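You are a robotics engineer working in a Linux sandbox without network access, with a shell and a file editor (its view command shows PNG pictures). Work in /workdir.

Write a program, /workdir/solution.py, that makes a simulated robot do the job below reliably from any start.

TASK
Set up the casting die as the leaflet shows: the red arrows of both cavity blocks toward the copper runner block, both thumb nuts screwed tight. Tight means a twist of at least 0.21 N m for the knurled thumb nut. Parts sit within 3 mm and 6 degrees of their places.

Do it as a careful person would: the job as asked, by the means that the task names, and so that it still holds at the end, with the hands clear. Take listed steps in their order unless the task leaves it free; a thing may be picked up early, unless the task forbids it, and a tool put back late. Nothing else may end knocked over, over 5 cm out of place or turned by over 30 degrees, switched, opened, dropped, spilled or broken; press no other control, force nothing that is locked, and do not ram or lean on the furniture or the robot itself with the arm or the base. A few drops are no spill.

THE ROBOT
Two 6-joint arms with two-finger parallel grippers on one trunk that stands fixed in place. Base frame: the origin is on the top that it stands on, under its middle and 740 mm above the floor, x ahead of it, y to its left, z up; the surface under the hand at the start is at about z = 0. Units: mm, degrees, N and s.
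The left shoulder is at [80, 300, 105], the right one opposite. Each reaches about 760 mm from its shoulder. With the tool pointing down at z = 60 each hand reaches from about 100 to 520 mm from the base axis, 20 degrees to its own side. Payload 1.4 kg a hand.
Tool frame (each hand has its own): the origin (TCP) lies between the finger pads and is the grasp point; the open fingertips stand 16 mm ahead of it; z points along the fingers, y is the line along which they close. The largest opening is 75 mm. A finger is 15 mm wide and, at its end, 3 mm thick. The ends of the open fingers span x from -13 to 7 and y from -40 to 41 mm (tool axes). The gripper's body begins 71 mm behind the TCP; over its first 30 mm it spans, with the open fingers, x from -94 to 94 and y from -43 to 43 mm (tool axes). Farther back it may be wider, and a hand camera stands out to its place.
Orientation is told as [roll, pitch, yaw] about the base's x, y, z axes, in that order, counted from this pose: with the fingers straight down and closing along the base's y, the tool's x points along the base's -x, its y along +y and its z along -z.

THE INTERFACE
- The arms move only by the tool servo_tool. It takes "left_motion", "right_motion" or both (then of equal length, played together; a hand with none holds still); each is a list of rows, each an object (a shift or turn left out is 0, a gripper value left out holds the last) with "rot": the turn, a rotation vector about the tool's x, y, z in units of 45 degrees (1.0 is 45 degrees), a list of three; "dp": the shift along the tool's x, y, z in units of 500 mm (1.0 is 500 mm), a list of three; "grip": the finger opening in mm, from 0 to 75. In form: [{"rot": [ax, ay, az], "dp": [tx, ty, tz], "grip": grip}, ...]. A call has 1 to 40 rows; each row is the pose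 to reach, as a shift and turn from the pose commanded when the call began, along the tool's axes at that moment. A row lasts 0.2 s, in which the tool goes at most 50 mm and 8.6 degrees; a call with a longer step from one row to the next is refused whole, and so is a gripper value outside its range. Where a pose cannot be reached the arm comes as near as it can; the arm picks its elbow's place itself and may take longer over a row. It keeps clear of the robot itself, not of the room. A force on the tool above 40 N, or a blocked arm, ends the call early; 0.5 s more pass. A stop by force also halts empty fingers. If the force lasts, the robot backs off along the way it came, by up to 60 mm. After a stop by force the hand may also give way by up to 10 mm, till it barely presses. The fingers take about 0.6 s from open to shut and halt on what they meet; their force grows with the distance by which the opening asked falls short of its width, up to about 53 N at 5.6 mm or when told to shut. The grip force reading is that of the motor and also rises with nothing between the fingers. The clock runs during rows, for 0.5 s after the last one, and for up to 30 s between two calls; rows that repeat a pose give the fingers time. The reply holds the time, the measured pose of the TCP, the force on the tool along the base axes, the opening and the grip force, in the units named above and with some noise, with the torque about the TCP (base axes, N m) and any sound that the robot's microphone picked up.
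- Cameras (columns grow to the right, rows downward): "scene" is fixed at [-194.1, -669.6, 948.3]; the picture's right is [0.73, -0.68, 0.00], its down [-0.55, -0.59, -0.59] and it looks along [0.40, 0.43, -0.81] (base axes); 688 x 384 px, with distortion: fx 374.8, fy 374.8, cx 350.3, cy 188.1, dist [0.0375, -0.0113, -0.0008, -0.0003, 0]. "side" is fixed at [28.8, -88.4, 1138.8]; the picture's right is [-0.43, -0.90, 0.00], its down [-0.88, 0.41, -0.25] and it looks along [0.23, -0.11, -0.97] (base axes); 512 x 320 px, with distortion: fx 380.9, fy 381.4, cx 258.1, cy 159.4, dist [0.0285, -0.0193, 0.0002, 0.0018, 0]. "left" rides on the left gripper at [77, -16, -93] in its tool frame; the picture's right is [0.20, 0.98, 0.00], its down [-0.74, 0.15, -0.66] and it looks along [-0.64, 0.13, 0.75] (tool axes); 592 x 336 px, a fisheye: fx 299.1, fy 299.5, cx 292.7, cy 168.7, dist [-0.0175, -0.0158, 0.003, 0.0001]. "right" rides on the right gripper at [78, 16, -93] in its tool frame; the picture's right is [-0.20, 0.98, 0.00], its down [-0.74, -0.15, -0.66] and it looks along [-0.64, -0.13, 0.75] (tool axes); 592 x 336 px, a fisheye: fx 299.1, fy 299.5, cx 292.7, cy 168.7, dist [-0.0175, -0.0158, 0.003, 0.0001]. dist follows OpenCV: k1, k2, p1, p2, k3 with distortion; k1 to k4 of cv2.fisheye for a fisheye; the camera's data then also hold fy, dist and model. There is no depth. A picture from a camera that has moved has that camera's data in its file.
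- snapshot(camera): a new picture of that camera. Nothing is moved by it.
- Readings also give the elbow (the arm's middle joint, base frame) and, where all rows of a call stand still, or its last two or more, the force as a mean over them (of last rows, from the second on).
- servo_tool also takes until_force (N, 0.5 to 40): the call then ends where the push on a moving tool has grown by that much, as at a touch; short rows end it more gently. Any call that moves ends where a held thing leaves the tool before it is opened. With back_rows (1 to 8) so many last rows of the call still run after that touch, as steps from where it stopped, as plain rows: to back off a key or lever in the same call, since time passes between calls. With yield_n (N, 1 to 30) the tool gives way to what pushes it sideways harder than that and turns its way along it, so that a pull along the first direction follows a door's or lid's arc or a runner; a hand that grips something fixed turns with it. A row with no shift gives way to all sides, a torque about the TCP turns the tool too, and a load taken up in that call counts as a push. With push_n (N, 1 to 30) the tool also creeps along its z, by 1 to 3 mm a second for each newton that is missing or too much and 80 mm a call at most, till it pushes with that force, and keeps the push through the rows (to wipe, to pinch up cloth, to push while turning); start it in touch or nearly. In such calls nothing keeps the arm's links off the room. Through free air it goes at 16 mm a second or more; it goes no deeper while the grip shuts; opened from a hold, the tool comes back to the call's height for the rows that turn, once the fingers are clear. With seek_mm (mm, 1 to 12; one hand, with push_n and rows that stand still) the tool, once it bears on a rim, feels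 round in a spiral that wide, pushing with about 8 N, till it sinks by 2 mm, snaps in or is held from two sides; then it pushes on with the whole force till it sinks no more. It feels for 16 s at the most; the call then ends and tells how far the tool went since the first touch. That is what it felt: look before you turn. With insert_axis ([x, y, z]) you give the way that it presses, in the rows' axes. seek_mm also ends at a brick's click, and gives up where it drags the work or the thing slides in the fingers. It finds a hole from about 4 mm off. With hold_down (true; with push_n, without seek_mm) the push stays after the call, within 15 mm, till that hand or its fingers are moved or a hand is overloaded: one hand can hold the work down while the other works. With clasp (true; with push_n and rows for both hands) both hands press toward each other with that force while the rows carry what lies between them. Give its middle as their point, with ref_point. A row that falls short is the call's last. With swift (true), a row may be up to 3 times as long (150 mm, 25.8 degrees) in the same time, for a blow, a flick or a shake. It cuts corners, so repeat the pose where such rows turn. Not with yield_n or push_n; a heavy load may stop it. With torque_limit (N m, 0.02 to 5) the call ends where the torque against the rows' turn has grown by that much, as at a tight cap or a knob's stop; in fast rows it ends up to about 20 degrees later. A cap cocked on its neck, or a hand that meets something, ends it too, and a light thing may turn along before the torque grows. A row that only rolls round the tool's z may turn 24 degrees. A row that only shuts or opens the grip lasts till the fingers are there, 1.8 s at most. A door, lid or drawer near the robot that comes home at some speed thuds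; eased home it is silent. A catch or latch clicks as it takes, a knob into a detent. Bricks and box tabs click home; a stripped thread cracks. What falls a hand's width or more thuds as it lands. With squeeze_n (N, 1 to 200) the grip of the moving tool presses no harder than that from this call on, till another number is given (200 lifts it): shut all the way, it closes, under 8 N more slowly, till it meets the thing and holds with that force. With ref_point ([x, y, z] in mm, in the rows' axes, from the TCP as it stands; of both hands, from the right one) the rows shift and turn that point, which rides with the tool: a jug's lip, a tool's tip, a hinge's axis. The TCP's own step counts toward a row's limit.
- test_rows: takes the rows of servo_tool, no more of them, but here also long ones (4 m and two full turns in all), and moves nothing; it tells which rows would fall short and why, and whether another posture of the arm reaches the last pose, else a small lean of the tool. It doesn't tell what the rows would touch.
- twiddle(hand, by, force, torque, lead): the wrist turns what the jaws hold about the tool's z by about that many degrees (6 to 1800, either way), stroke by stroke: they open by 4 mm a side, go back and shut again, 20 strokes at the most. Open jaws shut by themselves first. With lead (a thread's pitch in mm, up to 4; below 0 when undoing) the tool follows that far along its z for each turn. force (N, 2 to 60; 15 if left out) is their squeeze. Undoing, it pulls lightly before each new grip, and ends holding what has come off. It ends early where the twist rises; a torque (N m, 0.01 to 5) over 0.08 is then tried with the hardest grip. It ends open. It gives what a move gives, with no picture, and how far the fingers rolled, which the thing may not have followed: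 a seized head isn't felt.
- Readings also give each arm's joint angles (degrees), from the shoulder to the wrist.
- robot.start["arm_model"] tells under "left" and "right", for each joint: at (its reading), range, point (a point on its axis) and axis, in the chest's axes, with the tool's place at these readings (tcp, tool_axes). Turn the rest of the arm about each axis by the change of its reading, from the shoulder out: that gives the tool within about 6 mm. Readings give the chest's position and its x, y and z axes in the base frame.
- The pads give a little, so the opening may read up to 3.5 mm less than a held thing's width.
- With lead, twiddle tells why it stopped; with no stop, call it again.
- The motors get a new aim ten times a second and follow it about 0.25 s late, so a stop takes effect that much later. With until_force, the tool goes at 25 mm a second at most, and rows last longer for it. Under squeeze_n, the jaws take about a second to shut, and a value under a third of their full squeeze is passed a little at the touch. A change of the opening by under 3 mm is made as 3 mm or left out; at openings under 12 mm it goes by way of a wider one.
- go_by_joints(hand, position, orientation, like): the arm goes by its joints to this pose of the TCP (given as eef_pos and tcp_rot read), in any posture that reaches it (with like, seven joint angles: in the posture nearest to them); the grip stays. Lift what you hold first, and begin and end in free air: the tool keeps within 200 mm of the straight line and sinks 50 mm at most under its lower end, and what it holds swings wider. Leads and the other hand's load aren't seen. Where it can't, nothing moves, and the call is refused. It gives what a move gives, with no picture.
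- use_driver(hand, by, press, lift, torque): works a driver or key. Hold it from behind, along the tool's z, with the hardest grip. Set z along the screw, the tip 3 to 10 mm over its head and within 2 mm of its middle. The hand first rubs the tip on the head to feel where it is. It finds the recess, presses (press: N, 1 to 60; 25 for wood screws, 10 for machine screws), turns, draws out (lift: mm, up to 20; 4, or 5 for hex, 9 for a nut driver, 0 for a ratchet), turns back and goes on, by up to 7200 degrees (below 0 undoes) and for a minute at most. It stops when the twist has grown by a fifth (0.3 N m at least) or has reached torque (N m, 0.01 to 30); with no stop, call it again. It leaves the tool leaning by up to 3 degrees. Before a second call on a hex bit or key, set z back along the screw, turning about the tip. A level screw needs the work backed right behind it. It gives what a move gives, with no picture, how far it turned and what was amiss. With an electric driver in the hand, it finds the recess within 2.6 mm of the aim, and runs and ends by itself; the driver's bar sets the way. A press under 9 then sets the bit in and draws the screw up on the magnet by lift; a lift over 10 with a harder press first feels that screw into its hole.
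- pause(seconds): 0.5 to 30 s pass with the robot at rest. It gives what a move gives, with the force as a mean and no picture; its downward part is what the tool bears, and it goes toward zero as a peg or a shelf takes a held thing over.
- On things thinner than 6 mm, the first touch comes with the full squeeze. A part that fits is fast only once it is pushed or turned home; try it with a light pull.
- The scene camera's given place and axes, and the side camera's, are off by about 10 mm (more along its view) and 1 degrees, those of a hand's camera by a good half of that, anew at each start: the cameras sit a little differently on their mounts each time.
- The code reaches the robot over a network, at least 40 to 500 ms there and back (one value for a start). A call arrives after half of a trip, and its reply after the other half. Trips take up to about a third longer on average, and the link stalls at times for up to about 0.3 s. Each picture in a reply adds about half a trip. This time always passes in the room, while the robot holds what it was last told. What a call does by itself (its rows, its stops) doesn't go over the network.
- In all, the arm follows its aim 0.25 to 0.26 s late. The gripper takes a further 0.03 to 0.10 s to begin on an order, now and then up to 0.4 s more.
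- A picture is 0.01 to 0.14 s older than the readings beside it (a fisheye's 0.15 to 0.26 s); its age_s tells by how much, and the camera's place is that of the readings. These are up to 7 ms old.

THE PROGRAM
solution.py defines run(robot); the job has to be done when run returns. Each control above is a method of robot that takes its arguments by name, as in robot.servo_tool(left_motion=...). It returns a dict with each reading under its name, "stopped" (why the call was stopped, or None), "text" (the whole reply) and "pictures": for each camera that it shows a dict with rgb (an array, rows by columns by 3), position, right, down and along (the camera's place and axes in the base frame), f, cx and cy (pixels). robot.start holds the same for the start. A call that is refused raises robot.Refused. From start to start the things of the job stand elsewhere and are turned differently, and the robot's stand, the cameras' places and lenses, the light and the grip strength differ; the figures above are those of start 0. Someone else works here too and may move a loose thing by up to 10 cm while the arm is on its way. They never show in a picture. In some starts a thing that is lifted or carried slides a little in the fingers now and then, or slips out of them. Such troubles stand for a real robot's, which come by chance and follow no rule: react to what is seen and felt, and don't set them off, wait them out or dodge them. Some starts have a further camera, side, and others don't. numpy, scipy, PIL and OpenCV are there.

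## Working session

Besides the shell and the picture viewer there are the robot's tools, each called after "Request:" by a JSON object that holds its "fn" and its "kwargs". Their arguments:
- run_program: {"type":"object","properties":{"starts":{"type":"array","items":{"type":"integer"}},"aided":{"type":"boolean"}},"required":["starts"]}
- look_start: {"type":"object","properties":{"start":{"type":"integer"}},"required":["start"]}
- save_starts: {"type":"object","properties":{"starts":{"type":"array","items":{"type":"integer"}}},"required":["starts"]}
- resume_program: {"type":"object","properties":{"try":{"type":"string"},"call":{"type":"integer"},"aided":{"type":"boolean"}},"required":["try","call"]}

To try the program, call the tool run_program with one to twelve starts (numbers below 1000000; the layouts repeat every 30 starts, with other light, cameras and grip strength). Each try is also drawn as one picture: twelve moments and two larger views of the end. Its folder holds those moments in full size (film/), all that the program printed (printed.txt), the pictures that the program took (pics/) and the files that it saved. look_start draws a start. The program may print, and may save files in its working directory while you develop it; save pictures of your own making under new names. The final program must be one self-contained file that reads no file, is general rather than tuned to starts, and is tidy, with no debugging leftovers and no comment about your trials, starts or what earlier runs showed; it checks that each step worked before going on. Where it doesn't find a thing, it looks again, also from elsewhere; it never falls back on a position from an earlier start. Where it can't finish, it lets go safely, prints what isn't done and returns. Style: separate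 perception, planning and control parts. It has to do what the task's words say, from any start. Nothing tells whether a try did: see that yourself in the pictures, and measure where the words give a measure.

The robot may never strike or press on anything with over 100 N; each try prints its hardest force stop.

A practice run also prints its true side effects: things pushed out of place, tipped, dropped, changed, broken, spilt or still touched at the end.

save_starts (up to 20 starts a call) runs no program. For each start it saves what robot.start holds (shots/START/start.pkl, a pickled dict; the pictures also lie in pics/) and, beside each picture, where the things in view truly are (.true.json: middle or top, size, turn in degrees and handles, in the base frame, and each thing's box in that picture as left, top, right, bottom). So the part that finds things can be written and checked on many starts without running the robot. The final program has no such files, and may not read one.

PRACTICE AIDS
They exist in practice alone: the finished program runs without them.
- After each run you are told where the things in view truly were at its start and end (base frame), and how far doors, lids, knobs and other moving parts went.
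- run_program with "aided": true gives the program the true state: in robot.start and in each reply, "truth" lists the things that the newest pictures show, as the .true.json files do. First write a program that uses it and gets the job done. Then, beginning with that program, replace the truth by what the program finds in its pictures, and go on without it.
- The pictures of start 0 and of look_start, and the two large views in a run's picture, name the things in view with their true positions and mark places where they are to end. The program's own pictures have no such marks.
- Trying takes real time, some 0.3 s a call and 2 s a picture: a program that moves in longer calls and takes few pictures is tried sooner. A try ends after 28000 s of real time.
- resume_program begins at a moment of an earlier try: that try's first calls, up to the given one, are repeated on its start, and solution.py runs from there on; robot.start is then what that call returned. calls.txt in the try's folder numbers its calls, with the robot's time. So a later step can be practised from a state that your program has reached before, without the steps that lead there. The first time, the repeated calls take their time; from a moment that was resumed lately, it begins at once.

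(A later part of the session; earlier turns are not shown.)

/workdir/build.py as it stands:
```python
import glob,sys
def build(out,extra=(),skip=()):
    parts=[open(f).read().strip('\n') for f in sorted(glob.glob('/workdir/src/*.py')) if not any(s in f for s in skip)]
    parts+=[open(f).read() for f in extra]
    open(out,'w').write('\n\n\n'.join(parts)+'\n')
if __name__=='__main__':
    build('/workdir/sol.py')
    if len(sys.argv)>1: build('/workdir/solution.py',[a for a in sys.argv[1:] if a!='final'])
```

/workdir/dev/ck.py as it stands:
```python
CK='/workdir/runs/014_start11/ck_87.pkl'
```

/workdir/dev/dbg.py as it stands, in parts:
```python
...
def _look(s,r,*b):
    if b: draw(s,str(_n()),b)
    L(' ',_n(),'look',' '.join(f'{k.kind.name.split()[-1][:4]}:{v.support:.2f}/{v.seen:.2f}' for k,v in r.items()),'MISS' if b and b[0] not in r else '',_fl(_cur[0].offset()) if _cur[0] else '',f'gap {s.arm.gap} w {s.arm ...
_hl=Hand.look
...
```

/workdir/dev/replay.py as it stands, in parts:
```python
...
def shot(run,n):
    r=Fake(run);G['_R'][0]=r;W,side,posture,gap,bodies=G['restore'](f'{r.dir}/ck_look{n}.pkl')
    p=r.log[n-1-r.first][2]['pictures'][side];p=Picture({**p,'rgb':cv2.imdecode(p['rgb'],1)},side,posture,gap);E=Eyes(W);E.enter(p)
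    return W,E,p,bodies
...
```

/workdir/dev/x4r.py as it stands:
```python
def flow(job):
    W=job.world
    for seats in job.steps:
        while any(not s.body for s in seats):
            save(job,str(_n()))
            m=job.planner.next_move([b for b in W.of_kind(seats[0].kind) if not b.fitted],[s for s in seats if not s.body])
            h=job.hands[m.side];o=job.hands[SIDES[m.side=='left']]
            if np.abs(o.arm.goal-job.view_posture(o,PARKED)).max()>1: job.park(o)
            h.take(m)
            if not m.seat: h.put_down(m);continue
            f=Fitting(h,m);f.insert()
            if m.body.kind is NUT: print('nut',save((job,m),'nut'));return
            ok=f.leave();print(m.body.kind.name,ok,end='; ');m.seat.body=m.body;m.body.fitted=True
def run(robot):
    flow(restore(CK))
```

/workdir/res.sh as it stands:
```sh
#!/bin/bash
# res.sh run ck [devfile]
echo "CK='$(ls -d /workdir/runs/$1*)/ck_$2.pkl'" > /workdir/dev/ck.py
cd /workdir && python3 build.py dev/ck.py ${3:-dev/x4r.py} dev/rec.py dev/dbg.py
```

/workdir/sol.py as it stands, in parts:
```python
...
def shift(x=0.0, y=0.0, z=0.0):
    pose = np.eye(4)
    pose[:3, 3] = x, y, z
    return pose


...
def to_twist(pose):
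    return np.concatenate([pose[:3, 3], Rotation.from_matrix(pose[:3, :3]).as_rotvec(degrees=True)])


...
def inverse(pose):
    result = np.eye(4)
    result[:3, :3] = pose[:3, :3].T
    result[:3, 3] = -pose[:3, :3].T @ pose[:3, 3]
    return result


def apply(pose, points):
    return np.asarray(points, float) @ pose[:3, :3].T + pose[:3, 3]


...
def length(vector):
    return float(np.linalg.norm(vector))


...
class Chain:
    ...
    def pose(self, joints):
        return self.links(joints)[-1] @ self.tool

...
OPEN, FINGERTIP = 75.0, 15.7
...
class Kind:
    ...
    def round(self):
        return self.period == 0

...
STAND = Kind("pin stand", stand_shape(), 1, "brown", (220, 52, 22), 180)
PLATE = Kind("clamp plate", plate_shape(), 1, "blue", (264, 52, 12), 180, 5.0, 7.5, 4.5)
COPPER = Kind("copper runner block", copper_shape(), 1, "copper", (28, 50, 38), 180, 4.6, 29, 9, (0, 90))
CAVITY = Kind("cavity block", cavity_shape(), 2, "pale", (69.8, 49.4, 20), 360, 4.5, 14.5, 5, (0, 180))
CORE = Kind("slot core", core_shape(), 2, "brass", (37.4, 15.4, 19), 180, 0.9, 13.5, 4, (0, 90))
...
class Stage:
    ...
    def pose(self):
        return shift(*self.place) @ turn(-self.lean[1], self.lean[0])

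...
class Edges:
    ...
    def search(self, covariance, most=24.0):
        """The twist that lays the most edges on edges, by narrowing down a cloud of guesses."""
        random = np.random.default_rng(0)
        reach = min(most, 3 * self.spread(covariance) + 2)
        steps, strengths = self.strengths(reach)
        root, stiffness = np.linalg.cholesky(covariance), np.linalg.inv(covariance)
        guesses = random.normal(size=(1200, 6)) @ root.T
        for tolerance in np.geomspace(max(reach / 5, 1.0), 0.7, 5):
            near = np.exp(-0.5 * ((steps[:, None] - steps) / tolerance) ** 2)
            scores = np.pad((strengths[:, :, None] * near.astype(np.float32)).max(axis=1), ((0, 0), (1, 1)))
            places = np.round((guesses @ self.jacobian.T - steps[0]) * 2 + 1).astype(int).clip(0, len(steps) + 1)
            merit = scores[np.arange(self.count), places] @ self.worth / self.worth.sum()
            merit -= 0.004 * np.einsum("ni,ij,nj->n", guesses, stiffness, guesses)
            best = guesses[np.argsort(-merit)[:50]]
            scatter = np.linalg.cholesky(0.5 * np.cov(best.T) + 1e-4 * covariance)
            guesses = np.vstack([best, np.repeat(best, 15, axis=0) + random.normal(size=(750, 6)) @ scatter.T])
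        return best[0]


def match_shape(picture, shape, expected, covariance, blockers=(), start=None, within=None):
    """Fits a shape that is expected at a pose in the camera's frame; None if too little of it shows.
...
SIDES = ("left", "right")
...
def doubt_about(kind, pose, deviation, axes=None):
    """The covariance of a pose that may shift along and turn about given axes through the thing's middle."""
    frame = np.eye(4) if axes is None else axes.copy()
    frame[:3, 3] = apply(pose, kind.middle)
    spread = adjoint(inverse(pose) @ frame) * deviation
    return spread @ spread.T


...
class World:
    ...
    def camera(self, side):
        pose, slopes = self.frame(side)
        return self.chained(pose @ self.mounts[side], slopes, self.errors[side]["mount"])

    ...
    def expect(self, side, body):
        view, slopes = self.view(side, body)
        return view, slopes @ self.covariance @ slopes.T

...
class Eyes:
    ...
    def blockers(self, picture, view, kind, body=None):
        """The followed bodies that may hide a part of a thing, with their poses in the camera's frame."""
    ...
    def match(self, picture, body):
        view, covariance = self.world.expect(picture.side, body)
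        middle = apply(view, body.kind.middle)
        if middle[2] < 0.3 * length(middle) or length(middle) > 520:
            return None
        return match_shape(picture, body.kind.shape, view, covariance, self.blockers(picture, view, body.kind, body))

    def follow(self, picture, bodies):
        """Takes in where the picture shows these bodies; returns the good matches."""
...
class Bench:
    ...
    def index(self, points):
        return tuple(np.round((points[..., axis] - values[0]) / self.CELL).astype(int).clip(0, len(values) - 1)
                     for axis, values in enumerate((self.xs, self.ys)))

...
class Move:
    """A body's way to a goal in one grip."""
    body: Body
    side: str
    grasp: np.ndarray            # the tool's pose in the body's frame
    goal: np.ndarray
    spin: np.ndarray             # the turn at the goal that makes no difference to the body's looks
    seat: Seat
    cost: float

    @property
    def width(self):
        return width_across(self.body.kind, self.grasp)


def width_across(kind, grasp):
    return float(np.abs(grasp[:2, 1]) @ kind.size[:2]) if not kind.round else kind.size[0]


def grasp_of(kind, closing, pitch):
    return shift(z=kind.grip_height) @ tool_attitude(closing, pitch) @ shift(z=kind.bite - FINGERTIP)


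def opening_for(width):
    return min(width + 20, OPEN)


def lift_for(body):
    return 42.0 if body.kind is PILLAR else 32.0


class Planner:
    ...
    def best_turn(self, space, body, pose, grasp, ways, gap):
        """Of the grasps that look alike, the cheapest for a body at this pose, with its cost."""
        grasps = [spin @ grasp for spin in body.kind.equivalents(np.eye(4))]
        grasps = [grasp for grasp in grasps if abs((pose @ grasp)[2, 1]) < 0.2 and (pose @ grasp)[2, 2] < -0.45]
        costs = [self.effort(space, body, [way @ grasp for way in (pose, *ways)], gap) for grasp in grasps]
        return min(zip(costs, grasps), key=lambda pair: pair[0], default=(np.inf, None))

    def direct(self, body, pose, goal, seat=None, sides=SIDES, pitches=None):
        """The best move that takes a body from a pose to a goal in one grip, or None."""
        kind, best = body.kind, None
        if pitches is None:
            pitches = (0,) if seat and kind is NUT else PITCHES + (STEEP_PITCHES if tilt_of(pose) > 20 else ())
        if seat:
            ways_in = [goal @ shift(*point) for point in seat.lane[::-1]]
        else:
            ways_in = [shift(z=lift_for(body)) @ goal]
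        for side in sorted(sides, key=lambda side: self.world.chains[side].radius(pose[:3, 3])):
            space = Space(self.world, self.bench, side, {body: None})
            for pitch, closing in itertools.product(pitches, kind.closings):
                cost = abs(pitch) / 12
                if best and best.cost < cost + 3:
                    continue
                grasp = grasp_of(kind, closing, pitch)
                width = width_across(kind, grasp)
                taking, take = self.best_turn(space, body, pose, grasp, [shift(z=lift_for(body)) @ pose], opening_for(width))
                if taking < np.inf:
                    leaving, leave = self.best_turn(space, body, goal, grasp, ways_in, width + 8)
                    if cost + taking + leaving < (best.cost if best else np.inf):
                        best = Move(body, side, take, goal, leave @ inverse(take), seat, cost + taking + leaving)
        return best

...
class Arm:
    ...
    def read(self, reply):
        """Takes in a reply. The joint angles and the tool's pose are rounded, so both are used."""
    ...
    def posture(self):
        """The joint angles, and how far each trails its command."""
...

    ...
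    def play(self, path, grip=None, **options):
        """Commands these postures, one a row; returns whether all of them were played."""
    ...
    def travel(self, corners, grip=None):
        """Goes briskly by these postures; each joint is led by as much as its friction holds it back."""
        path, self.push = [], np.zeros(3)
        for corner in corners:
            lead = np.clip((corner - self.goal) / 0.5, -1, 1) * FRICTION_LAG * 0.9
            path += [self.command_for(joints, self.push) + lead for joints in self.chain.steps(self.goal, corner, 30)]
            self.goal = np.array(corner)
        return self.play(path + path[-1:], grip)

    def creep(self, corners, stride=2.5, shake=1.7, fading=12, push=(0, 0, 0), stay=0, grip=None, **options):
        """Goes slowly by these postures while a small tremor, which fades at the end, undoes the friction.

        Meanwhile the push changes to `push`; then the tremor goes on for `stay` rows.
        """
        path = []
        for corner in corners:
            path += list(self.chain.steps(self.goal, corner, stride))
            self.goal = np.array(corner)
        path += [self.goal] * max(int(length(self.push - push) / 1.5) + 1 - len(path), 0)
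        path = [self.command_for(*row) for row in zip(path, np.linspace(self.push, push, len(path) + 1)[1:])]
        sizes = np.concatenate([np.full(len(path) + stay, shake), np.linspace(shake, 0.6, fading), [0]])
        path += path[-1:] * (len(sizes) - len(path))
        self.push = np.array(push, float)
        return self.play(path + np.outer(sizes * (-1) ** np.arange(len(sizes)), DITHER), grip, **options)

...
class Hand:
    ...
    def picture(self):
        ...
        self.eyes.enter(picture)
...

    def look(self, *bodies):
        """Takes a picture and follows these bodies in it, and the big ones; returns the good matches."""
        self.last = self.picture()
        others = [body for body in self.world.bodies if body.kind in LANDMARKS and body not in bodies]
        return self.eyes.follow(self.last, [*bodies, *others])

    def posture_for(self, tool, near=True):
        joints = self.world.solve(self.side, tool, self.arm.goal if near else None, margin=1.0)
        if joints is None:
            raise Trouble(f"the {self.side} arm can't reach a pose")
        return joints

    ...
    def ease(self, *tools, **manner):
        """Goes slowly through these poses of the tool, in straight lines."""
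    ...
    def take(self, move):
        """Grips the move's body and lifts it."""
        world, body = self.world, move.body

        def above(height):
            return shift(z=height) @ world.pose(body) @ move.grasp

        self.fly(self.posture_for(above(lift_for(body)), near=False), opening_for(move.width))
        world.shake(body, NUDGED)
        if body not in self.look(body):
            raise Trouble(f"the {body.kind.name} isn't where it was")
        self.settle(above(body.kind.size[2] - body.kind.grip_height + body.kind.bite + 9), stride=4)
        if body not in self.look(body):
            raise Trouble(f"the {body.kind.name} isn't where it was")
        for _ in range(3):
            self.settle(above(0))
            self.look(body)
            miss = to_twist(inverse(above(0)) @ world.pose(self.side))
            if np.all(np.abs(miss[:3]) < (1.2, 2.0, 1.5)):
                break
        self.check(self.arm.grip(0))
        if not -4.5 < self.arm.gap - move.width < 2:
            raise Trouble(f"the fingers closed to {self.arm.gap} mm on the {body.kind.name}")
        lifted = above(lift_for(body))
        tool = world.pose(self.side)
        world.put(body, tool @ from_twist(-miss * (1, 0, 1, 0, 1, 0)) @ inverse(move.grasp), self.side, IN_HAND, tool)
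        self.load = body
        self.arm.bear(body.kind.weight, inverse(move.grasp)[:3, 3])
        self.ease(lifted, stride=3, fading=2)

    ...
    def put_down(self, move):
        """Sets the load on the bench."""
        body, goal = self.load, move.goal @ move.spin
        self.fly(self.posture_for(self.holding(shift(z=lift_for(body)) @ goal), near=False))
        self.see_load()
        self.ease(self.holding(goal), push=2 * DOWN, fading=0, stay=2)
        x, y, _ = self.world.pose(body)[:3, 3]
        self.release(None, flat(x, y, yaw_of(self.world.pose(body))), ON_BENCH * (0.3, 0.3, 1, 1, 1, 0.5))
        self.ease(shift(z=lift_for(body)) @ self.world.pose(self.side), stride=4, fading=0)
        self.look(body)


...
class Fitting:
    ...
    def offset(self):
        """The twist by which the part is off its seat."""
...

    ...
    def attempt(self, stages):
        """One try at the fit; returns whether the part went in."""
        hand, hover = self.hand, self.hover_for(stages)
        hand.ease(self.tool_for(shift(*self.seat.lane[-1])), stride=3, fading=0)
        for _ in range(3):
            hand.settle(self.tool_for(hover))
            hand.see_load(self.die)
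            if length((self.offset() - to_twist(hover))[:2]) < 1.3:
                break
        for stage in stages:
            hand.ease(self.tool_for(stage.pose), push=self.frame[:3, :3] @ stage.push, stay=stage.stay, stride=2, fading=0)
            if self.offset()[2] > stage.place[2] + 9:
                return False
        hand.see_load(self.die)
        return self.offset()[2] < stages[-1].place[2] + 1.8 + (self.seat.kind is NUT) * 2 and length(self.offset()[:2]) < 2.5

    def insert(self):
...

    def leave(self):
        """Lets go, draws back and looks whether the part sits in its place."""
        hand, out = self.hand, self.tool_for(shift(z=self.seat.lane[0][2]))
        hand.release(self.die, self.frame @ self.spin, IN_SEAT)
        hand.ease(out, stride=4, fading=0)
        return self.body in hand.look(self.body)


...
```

View /workdir/v/f.png

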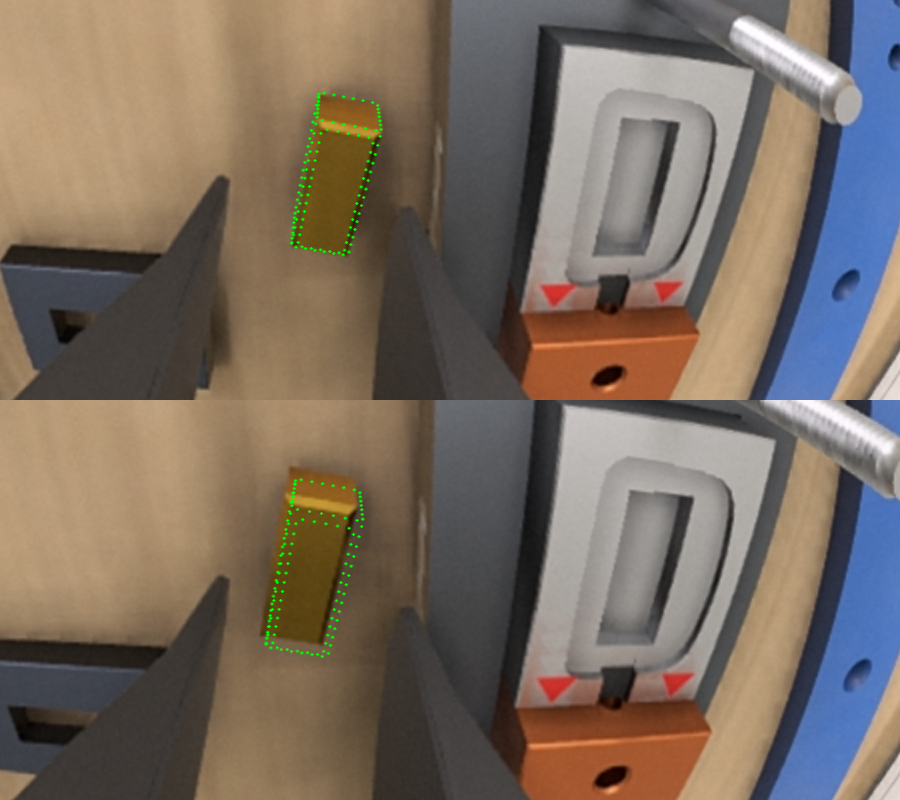

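```bash
cd /workdir && cat > t26.py <<'E'
from dev.replay import *
for arg in sys.argv[1:]:
    run,n=arg.split(':')[:2];W,E,p,bodies=shot(run,int(n));print(arg,'lag',p.posture[1])
    for b in W.bodies:
        if b.parent in SIDES: continue
        v,c=W.expect(p.side,b);mid=apply(v,b.kind.middle)
        if mid[2]<.3*length(mid) or length(mid)>330: continue
        m=match_shape(p,b.kind.shape,v,c+doubt_about(b.kind,W.pose(b),np.array([3,3,2,.3,.3,1])),E.blockers(p,v,b.kind,b))
        if m: print('  ',b.kind.name[:8],round(m.support,2),round(m.seen,2),m.count,W.pose(b)[:3,:3]@to_twist(inverse(v)@m.view)[:3])
E
python3 t26.py 015:145 015:147 015:149 015:99 015:127
```

```text
015:145 lag [-0.03 -0.67 -0.07  0.18 -0.17 -0.28]
   clamp pl 0.88 0.62 152 [-0.53  0.41 -0.58]
   bolster 0.64 0.47 216 [-0.71  0.12  0.18]
   copper r 0.8 0.75 88 [-0.45 -0.62 -1.19]
   cover bl 0.79 1.0 201 [-1.26 -0.34 -0.49]
   slot cor 0.76 1.0 122 [-0.28 -0.14  0.12]
   cavity b 0.85 0.66 111 [-0.55  0.6   0.03]
   cavity b 0.79 0.9 151 [-0.34 -0.52 -0.61]
015:147 lag [-0.1  -0.27 -0.24 -0.39  0.01 -0.09]
   clamp pl 0.86 0.7 172 [-0.55 -4.96  3.21]
   bolster 0.6 0.23 107 [ 2.17 -5.43  0.1 ]
   copper r 0.76 0.59 82 [ 0.29 -4.26  1.16]
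   cover bl 0.74 0.42 85 [ 1.19 -5.21 -0.22]
   slot cor 0.65 1.0 122 [ 1.91 -4.95  0.8 ]
   cavity b 0.58 0.25 48 [ 6.98 -0.08  4.16]
   cavity b 0.71 0.82 159 [ 0.77 -5.23  0.48]
015:149 lag [ 0.04 -0.01 -0.02 -0.13  0.   -0.06]
   clamp pl 0.9 0.67 164 [-1.22 -0.43 -0.25]
   bolster 0.76 0.25 119 [-0.79 -0.95 -0.43]
   copper r 0.81 0.55 76 [-0.83 -0.96 -0.97]
   cover bl 0.66 0.51 103 [-0.97 -0.53 -0.28]
   slot cor 0.74 1.0 122 [-1.39  3.99  0.18]
   cavity b 0.95 0.12 24 [-1.05  0.02 -0.21]
   cavity b 0.83 0.71 138 [-0.65 -0.9  -0.77]
015:99 lag [ 0.03 -0.23 -0.11  0.63  0.16 -0.18]
   clamp pl 0.9 0.67 157 [1.4  0.12 2.65]
   bolster 0.54 0.09 42 [ 1.67 -0.03  1.86]
   copper r 0.71 0.44 52 [ 2.04 -1.7  -1.46]
   cover bl 0.8 0.66 134 [ 0.4  -1.97  0.17]
015:127 lag [ 0.14  0.02 -0.38  0.43  0.31 -0.4 ]
   clamp pl 0.92 0.62 152 [ 0.75 -1.01  0.32]
   bolster 0.66 0.28 127 [ 0.62 -1.77  0.23]
   cover bl 0.79 1.0 201 [ 0.07 -2.17 -0.98]
   slot cor 0.78 1.0 122 [ 1.19 -1.52  0.44]
   cavity b 0.88 0.32 53 [ 0.63 -0.21  1.07]
```

```bash
cd /workdir && cat > ed.py <<'E'
import os;os.chdir('/workdir')
import glob
def F(k): return glob.glob(f'src/{k}*')[0] if not os.path.exists(k) else k
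def sub(f,a,b):
    f=F(f);s=open(f).read();assert a in s,(f,a);open(f,'w').write(s.replace(a,b))
def between(f,a,b,new):
    f=F(f);s=open(f).read();i=s.index(a);j=s.index(b,i+1) if b else len(s);open(f,'w').write(s[:i]+new+s[j:])
E
python3 - <<'E'
import sys;sys.path.insert(0,'/workdir')
from ed import *
sub('60','self.play(path + path[-1:], grip)','self.play(path + path[-1:] * 4, grip)')
sub('60','np.linspace(shake, 0.6, fading), [0]])','np.linspace(shake, 0.6, fading), [0] * (1 + 2 * (0 < fading < 8))])')
between('62','    def look(','    def posture_for','''    def look(self, *bodies):
        """Takes a picture and follows these bodies in it, and those round them; returns the good matches."""
        self.last = self.picture()
        eye = self.world.camera(self.side)[0][:3, 3]
        others = [body for body in self.world.bodies
                  if body not in bodies and length(self.world.pose(body)[:3, 3] - eye) < 260 + body.kind.size[0] / 2]
        return self.eyes.follow(self.last, [*others, *bodies])

''')
sub('38','match.seen > 0.25 \\','(match.seen > 0.3 or match.count > 40) \\')
sub('62','''self.world.pose(self.side), stride=4, fading=0)''','''self.world.pose(self.side), stride=4, fading=2)''')
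sub('64','hand.ease(out, stride=4, fading=0)','hand.ease(out, stride=4, fading=2)')
sub('64','stay=stage.stay, stride=2, fading=0)','stay=stage.stay, stride=2,\n                      fading=2 * (stage is stages[-1]))')
sub('64','''            if length((self.offset() - to_twist(hover))[:2]) < 1.3:''','''            if np.all(np.abs(self.offset() - to_twist(hover))[:3] < (1.2, 1.2, 2.5)):''')
sub('24','180, 4.6,','180, 5.0,');sub('24','360, 4.5,','360, 5.2,')
sub('52','''    seat: Seat
    cost''','''    opening: float
    seat: Seat
    cost''')
sub('52','''def opening_for(width):
    return min(width + 20, OPEN)


''','')
between('52','            for pitch, closing in','        return best\n','''            for spare, pitch, closing in itertools.product((20, 11), pitches, kind.closings):
                cost = abs(pitch) / 12 + (spare < 20)
                if best and best.cost < cost + 3:
                    continue
                grasp = grasp_of(kind, closing, pitch)
                width = width_across(kind, grasp)
                opening = min(width + spare, OPEN)
                taking, take = self.best_turn(space, body, pose, grasp, [shift(z=lift_for(body)) @ pose], opening)
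                if cost + taking + 1.5 < (best.cost if best else np.inf):
                    leaving, leave = self.best_turn(space, body, goal, grasp, ways_in, width + 10)
                    if cost + taking + leaving < (best.cost if best else np.inf):
                        best = Move(body, side, take, goal, leave @ inverse(take), opening, seat, cost + taking + leaving)
''')
sub('62','opening_for(move.width)','move.opening')
sub('dev/dbg.py',"""' '.join(f'{k.kind.name.split()[-1][:4]}:{v.support:.2f}/{v.seen:.2f}' for k,v in r.items())""","""len(r),' '.join(f'{r[k].support:.2f}/{r[k].seen:.2f}' for k in b if k in r)""")
E
./res.sh 015 145
```

```text
(no output)
```

Request:
{"fn": "resume_program", "kwargs": {"try": "015_start11", "call": 145}}

```text
start 11: the program ran to its end; ended at 556 s after 77 calls; force stops 0; side effects: none; picture: runs/016_start11/film.png
truly, at the start (base frame, mm): copper runner block middle [394.0, 216.0, 19.0], turned -165.0 degrees; cavity block middle [513.0, 321.0, 10.0], turned 63.0 degrees; slot core middle [213.0, 81.0, 10.0], turned 76.0 degrees; cover block middle [298.0, 317.0, 6.0], turned -167.0 degrees; thick washer middle [199.0, 268.0, 6.0], turned -87.0 degrees; cavity block middle [142.0, -114.0, 10.0], turned 67.0 degrees; slot core middle [410.0, -153.0, 10.0], turned 27.0 degrees; cover block middle [134.0, 30.0, 6.0], turned -8.0 degrees; thick washer middle [467.0, -192.0, 6.0], turned 60.0 degrees; guide pillar middle [257.0, -279.0, 35.0], turned -104.0 degrees; guide pillar middle [306.0, -291.0, 35.0], turned -104.0 degrees; clamp plate middle [415.0, 38.0, 6.0], turned -79.0 degrees; sprue bush middle [444.0, -438.0, 12.0], turned -47.0 degrees; pouring cone middle [176.0,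 -270.0, 18.0], turned 146.0 degrees; knurled thumb nut middle [386.0, 336.0, 7.0], turned 93.0 degrees; knurled thumb nut middle [295.0, -451.0, 7.0], turned -10.0 degrees
truly, at the end (base frame, mm): copper runner block middle [285.0, 40.0, 29.0], turned -90.0 degrees; cavity block middle [285.0, 89.0, 26.0], turned -90.0 degrees; slot core middle [284.0, -9.0, 38.0], turned 90.0 degrees; cover block middle [298.0, 317.0, 6.0], turned -167.0 degrees; thick washer middle [199.0, 268.0, 6.0], turned -87.0 degrees; cavity block middle [285.0, -9.0, 26.0], turned 90.0 degrees; slot core middle [285.0, 89.0, 38.0], turned 90.0 degrees; cover block middle [134.0, 30.0, 6.0], turned -8.0 degrees; thick washer middle [467.0, -192.0, 6.0], turned 60.0 degrees; guide pillar middle [257.0, -279.0, 35.0], turned -104.0 degrees; guide pillar middle [306.0, -291.0, 35.0], turned -104.0 degrees; clamp plate middle [415.0, 38.0, 6.0], turned -79.0 degrees; sprue bush middle [444.0, -438.0, 12.0], turned -47.0 degrees; pouring cone middle [176.0, -270.0, 18.0], turned 146.0 degrees; knurled thumb nut middle [386.0, 336.0, 7.0], turned 93.0 degrees; knurled thumb nut middle [295.0, -451.0, 7.0], turned -10.0 degrees
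slot core True; slot core True; Traceback (most recent call last):
  File "solution.py", line 2022, in run
    try: _run(r)
         ~~~~^^^
  File "solution.py", line 1977, in run
    flow(restore(CK))
    ~~~~^^^^^^^^^^^^^
  File "solution.py", line 1971, in flow
    h.take(m)
    ~~~~~~^^^
  File "solution.py", line 2054, in _t
    _cur[0]=None;L(_n(),'TAKE',m.body.kind.name,m.side,'pitch',round(180-tilt_of(m.grasp)),'cost',round(m.cost,1),'seat' if m.seat else 'relay',_fl(s.world.pose(m.body)[:3,3]));_take(s,m)
                                                                                                                                                                                 ~~~~~^^^^^
  File "solution.py", line 1767, in take
    raise Trouble(f"the {body.kind.name} isn't where it was")
<run_path>.Trouble: the cover block isn't where it was
cpu 9 calls 222
```

```bash
cd /workdir && cut -c1-110 runs/016*/trace.txt | tail -120
```

```text
145 TAKE slot core left pitch 0 cost 13.9 seat [197.9 76.8 -0.0]
  147 look 7 0.72/1.00   gap 27.0 w 0.0
  149 look 5 0.61/1.00   gap 27.0 w 0.0
  151 look 6 0.74/1.00   gap 27.0 w 0.0
  155 look 5 0.79/0.50 0.63/0.13  [-4.7 -2.1 37.7 -0.4 1.0 -0.9] gap 14.6 w 0.9
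  160 look 6 0.82/0.50 0.54/0.24  [0.5 -2.9 14.3 -9.7 3.6 0.1] gap 14.6 w 1.1
  162 look 6 0.84/0.50 0.59/0.23  [-1.2 -2.9 16.5 -10.0 3.9 0.2] gap 14.6 w 1.2
  164 look 6 0.84/0.50 0.54/0.23  [-1.2 -2.3 16.9 -10.1 3.8 0.1] gap 14.6 w 1.2
    165 stage [-0.3 -0.8 5.2 -9.7 3.9 0.4] [-1.5 0.6 -0.8]
    166 stage [0.5 1.7 3.2 -9.6 4.1 -0.3] [1.1 -1.2 -0.1]
    167 stage [0.9 1.7 0.3 -0.3 -0.5 0.1] [-0.1 0.9 -1.5]
    168 stage [0.0 0.5 -0.3 -0.2 -0.2 0.2] [0.9 -1.0 4.2]
  169 look 6 0.67/0.42 0.58/0.19  [0.3 0.3 0.2 -0.3 -0.2 -0.1] gap 14.6 w 1.2
  attempt True [4.0 10.0]
  173 look 6 0.58/0.93  [0.2 0.4 -0.0 -0.0 0.1 -0.1] gap 24.5 w 0.0
173 TAKE slot core left pitch 30 cost 8.6 relay [392.2 -158.7 0.0]
  175 look 5 0.77/1.00   gap 57.6 w 0.0
  177 look 5 0.69/1.00   gap 57.6 w 0.0
  179 look 2 0.51/1.00   gap 57.6 w 0.0
  181 look 3 0.67/1.00   gap 57.6 w 0.0
  183 look 3 0.68/1.00   gap 57.6 w 0.0
  187 look 6 0.88/0.62   gap 36.7 w 0.9
  192 look 5 0.76/1.00   gap 46.7 w 0.0
192 TAKE slot core left pitch 0 cost 9.9 seat [157.8 114.0 0.0]
  194 look 5 0.74/1.00   gap 57.8 w 0.0
  196 look 5 0.73/1.00   gap 57.8 w 0.0
  198 look 5 0.67/1.00   gap 57.8 w 0.0
  200 look 5 0.67/1.00   gap 57.8 w 0.0
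  204 look 8 0.87/0.71 0.66/0.52  [0.8 -1.4 38.7 1.1 -0.2 -0.8] gap 36.7 w 0.9
  209 look 8 0.78/0.71 0.69/0.44  [-2.4 1.8 17.1 9.7 4.0 -0.0] gap 36.7 w 0.9
    210 stage [-1.6 1.4 8.0 10.1 3.9 0.1] [-0.1 -1.1 2.2]
    211 stage [1.8 -1.1 4.0 9.7 3.1 0.2] [1.4 2.9 0.7]
    212 stage [1.3 -1.2 0.8 0.2 -0.1 -0.0] [-1.5 1.4 -1.5]
    213 stage [0.1 0.2 0.2 0.2 0.2 0.2] [0.3 -0.6 3.4]
  214 look 9 0.66/0.55 0.69/0.50  [0.4 -0.1 0.5 0.0 0.1 -0.1] gap 36.7 w 0.9
  attempt True [4.0 -10.0]
  218 look 8 0.62/0.83  [0.3 -0.1 -0.0 0.0 0.0 -0.0] gap 46.5 w 0.0
218 TAKE cover block left pitch 0 cost 5.7 seat [286.8 312.1 0.0]
  220 look 3 0.72/1.00   gap 69.5 w 0.0
  222 look 2  MISS  gap 69.5 w 0.0
```

```bash
cd /workdir && ls && wc -l src/* && cat src/00_head* src/10_geo* src/20_chain*
```

```text
__pycache__
build.py
bundle0.py
dev
ed.py
geo0.py
kin0.py
lib0.py
lib1.py
pics
res.sh
runs
shots
sol.py
solution.py
src
start0
t1.py
t10.py
t11.py
t12.py
t13.py
t14.py
t15.py
t16.py
t17.py
t18.py
t19.py
t2.py
t20.py
t21.py
t22.py
t23.py
t24.py
t25.py
t26.py
t3.py
t4.py
t5.py
t6.py
t7.py
t8.py
t9.py
t_list.py
tools_montage.py
v
vis0.py
   21 src/00_head.py
   86 src/10_geometry.py
   90 src/20_chain.py
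  247 src/22_shapes.py
   53 src/24_kinds.py
   79 src/26_die.py
   92 src/30_picture.py
  123 src/32_match.py
  196 src/34_world.py
   71 src/36_finder.py
  182 src/38_eyes.py
   62 src/39_bench.py
   88 src/50_space.py
  136 src/52_planner.py
  120 src/60_arm.py
  133 src/62_hand.py
   80 src/64_fitting.py
   63 src/70_job.py
 1922 total
"""Sets up the casting die as the leaflet shows, with two soft-jointed arms and their hand cameras.

The file has these parts:
  geometry    poses and twists
  models      the shapes of the parts and of the hand, the arm's kinematics
  perception  finding things in pictures; one filter that holds their places and the arms' errors
  planning    grasps, free paths and places to put a part down
  control     moving the arms in spite of their friction, gripping, fitting and screwing
  job         the leaflet's steps, each one checked

Units are mm, degrees and N. Poses are 4 x 4 matrices; a twist is a shift and a rotation vector.
"""
import itertools
from dataclasses import dataclass, replace
from functools import cached_property, lru_cache

import cv2
import numpy as np
from scipy.spatial import ConvexHull
from scipy.spatial.distance import cdist
from scipy.spatial.transform import Rotation
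# ======================================================================================
# Geometry
# ======================================================================================

RAD = np.pi / 180
TOOL_DOWN = np.diag([-1.0, 1.0, -1.0, 1.0])


def shift(x=0.0, y=0.0, z=0.0):
    pose = np.eye(4)
    pose[:3, 3] = x, y, z
    return pose


def turn(x=0.0, y=0.0, z=0.0):
    pose = np.eye(4)
    pose[:3, :3] = cv2.Rodrigues(np.array([x, y, z], float) * RAD)[0]
    return pose


def flat(x, y, yaw, z=0.0):
    return shift(x, y, z) @ turn(z=yaw)


def from_twist(twist):
    pose = turn(*twist[3:])
    pose[:3, 3] = twist[:3]
    return pose


def to_twist(pose):
    return np.concatenate([pose[:3, 3], Rotation.from_matrix(pose[:3, :3]).as_rotvec(degrees=True)])


def from_axes(position, axes):
    pose = shift(*position)
    pose[:3, :3] = Rotation.from_matrix(np.array(axes, float).T).as_matrix()
    return pose


def inverse(pose):
    result = np.eye(4)
    result[:3, :3] = pose[:3, :3].T
    result[:3, 3] = -pose[:3, :3].T @ pose[:3, 3]
    return result


def apply(pose, points):
    return np.asarray(points, float) @ pose[:3, :3].T + pose[:3, 3]


def skew(v):
    return np.array([[0, -v[2], v[1]], [v[2], 0, -v[0]], [-v[1], v[0], 0]])


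def adjoint(pose):
    """The matrix that tells a twist given in the frame `pose` in that frame's parent."""
    result = np.zeros((6, 6))
    result[:3, :3] = result[3:, 3:] = pose[:3, :3]
    result[:3, 3:] = skew(pose[:3, 3]) @ pose[:3, :3] * RAD
    return result


def yaw_of(pose):
    return np.arctan2(pose[1, 0], pose[0, 0]) / RAD


def tilt_of(pose):
    return np.arccos(np.clip(pose[2, 2], -1, 1)) / RAD


def wrap(angle, period=360.0):
    return (angle + period / 2) % period - period / 2


def length(vector):
    return float(np.linalg.norm(vector))


def heading(angle):
    return np.array([np.cos(angle * RAD), np.sin(angle * RAD)])


def tool_attitude(yaw, pitch):
    """The tool pointing down, then tipped about its closing line; below 0 it points ahead."""
    return turn(z=yaw) @ turn(y=pitch) @ TOOL_DOWN
# ======================================================================================
# Models: the arm
# ======================================================================================

MOVING_JOINTS = [0, 1, 3, 4, 5, 6]


class Chain:
    """An arm's nominal kinematics."""

    def __init__(self, start, side):
        model = start["arm_model"][side]
        chest = np.array([0.0, 0.0, start["chest position"][2]])
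        self.rest = np.array(model["at"])[MOVING_JOINTS]
        self.limits = np.array(model["range"])[MOVING_JOINTS]
        self.points = np.array(model["point"])[MOVING_JOINTS] + chest
        axes = np.array(model["axis"])[MOVING_JOINTS]
        self.axes = axes / np.linalg.norm(axes, axis=1, keepdims=True)
        self.tool = from_axes(model["tcp"] + chest, model["tool_axes"])
        self.foot = np.append(self.points[0, :2], 0.0)
        self.screws = np.hstack([np.cross(self.points, self.axes), self.axes])
        self.generators = np.zeros((6, 4, 4))
        for generator, screw in zip(self.generators, self.screws):
            generator[:3, :3], generator[:3, 3] = skew(screw[3:]), screw[:3]
        self.squares = self.generators @ self.generators

    def links(self, joints):
        """How far each link is displaced from where it is at the rest angles."""
        angles = ((joints - self.rest) * RAD)[:, None, None]
        steps = np.eye(4) + np.sin(angles) * self.generators + (1 - np.cos(angles)) * self.squares
        return np.array(list(itertools.accumulate(steps, np.matmul)))

    def pose(self, joints):
        return self.links(joints)[-1] @ self.tool

    def forward(self, joints):
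        """The tool's pose, and the twist that a degree of each joint gives it (base frame)."""
        links = self.links(joints)
        axes = np.einsum("jab,jb->ja", links[:, :3, :3], self.axes)
        x, y, z = (np.einsum("jab,jb->ja", links[:, :3, :3], self.points) + links[:, :3, 3]).T
        u, v, w = axes.T
        moments = np.array([y * w - z * v, z * u - x * w, x * v - y * u])
        return links[-1] @ self.tool, np.vstack([moments * RAD, axes.T])

    def spine(self, joints):
        """Points along the links from the shoulder to the wrist."""
        links = self.links(joints)
        knots = (np.einsum("jab,jb->ja", links[:, :3, :3], self.points) + links[:, :3, 3])[1:]
        return np.vstack([np.linspace(a, b, count) for a, b, count in zip(knots, knots[1:], (7, 7, 3, 2))])

    def slack(self, joints):
        """How far the joints are from their limits."""
        return min((joints - self.limits[:, 0]).min(), (self.limits[:, 1] - joints).min())

    def bearing(self, point):
        return np.arctan2(point[1] - self.foot[1], point[0] - self.foot[0]) / RAD

    def radius(self, point):
        return length(point[:2] - self.foot[:2])

    def guess(self, target):
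        bearing = self.bearing(target[:3, 3])
        roll = wrap(yaw_of(target @ turn(z=90)) - 90 - bearing)
        reach = self.radius(target[:3, 3]) - 250
        return np.array([bearing * self.axes[0, 2], 10 + reach / 5, 105 - reach / 4, 65, 90, roll * self.axes[5, 2]])

    def solve(self, target, seed=None, forward=None, margin=4.0):
        """The joint angles that bring the tool to `target`, or None."""
        joints = self.guess(target) if seed is None else np.array(seed, float)
        weights = np.array([1, 1, 1, 3, 3, 3.0])
        for _ in range(25):
            pose, twists = (forward or self.forward)(joints)
            error = to_twist(inverse(pose) @ target) * weights
            if np.abs(error).max() < 0.01:
                return joints if self.slack(joints) > margin else None
            jacobian = adjoint(inverse(pose)) @ twists * weights[:, None]
            step = np.linalg.solve(jacobian.T @ jacobian + 0.002 * np.eye(6), jacobian.T @ error)
            joints = joints + step * min(1.0, 30 / np.abs(step).max())
        return None

    def steps(self, start, end, stride=36.0):
        """The straight way between two postures, in steps of at most `stride` and a sixth of that in degrees."""
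        poses = [self.pose(joints) for joints in np.linspace(start, end, 5)]
        twists = np.array([to_twist(inverse(a) @ b) for a, b in zip(poses, poses[1:])])
        pace = 4 * max(np.linalg.norm(twists[:, :3], axis=1).max(), 6 * np.linalg.norm(twists[:, 3:], axis=1).max())
        return np.linspace(start, end, 2 + int(pace / stride))[1:]

    def polar(self, bearing, radius, height, roll=0.0, pitch=0.0):
        """A tool pose told from the arm's foot."""
        return shift(*(self.foot[:2] + radius * heading(bearing)), height) @ tool_attitude(bearing + roll, pitch)
```

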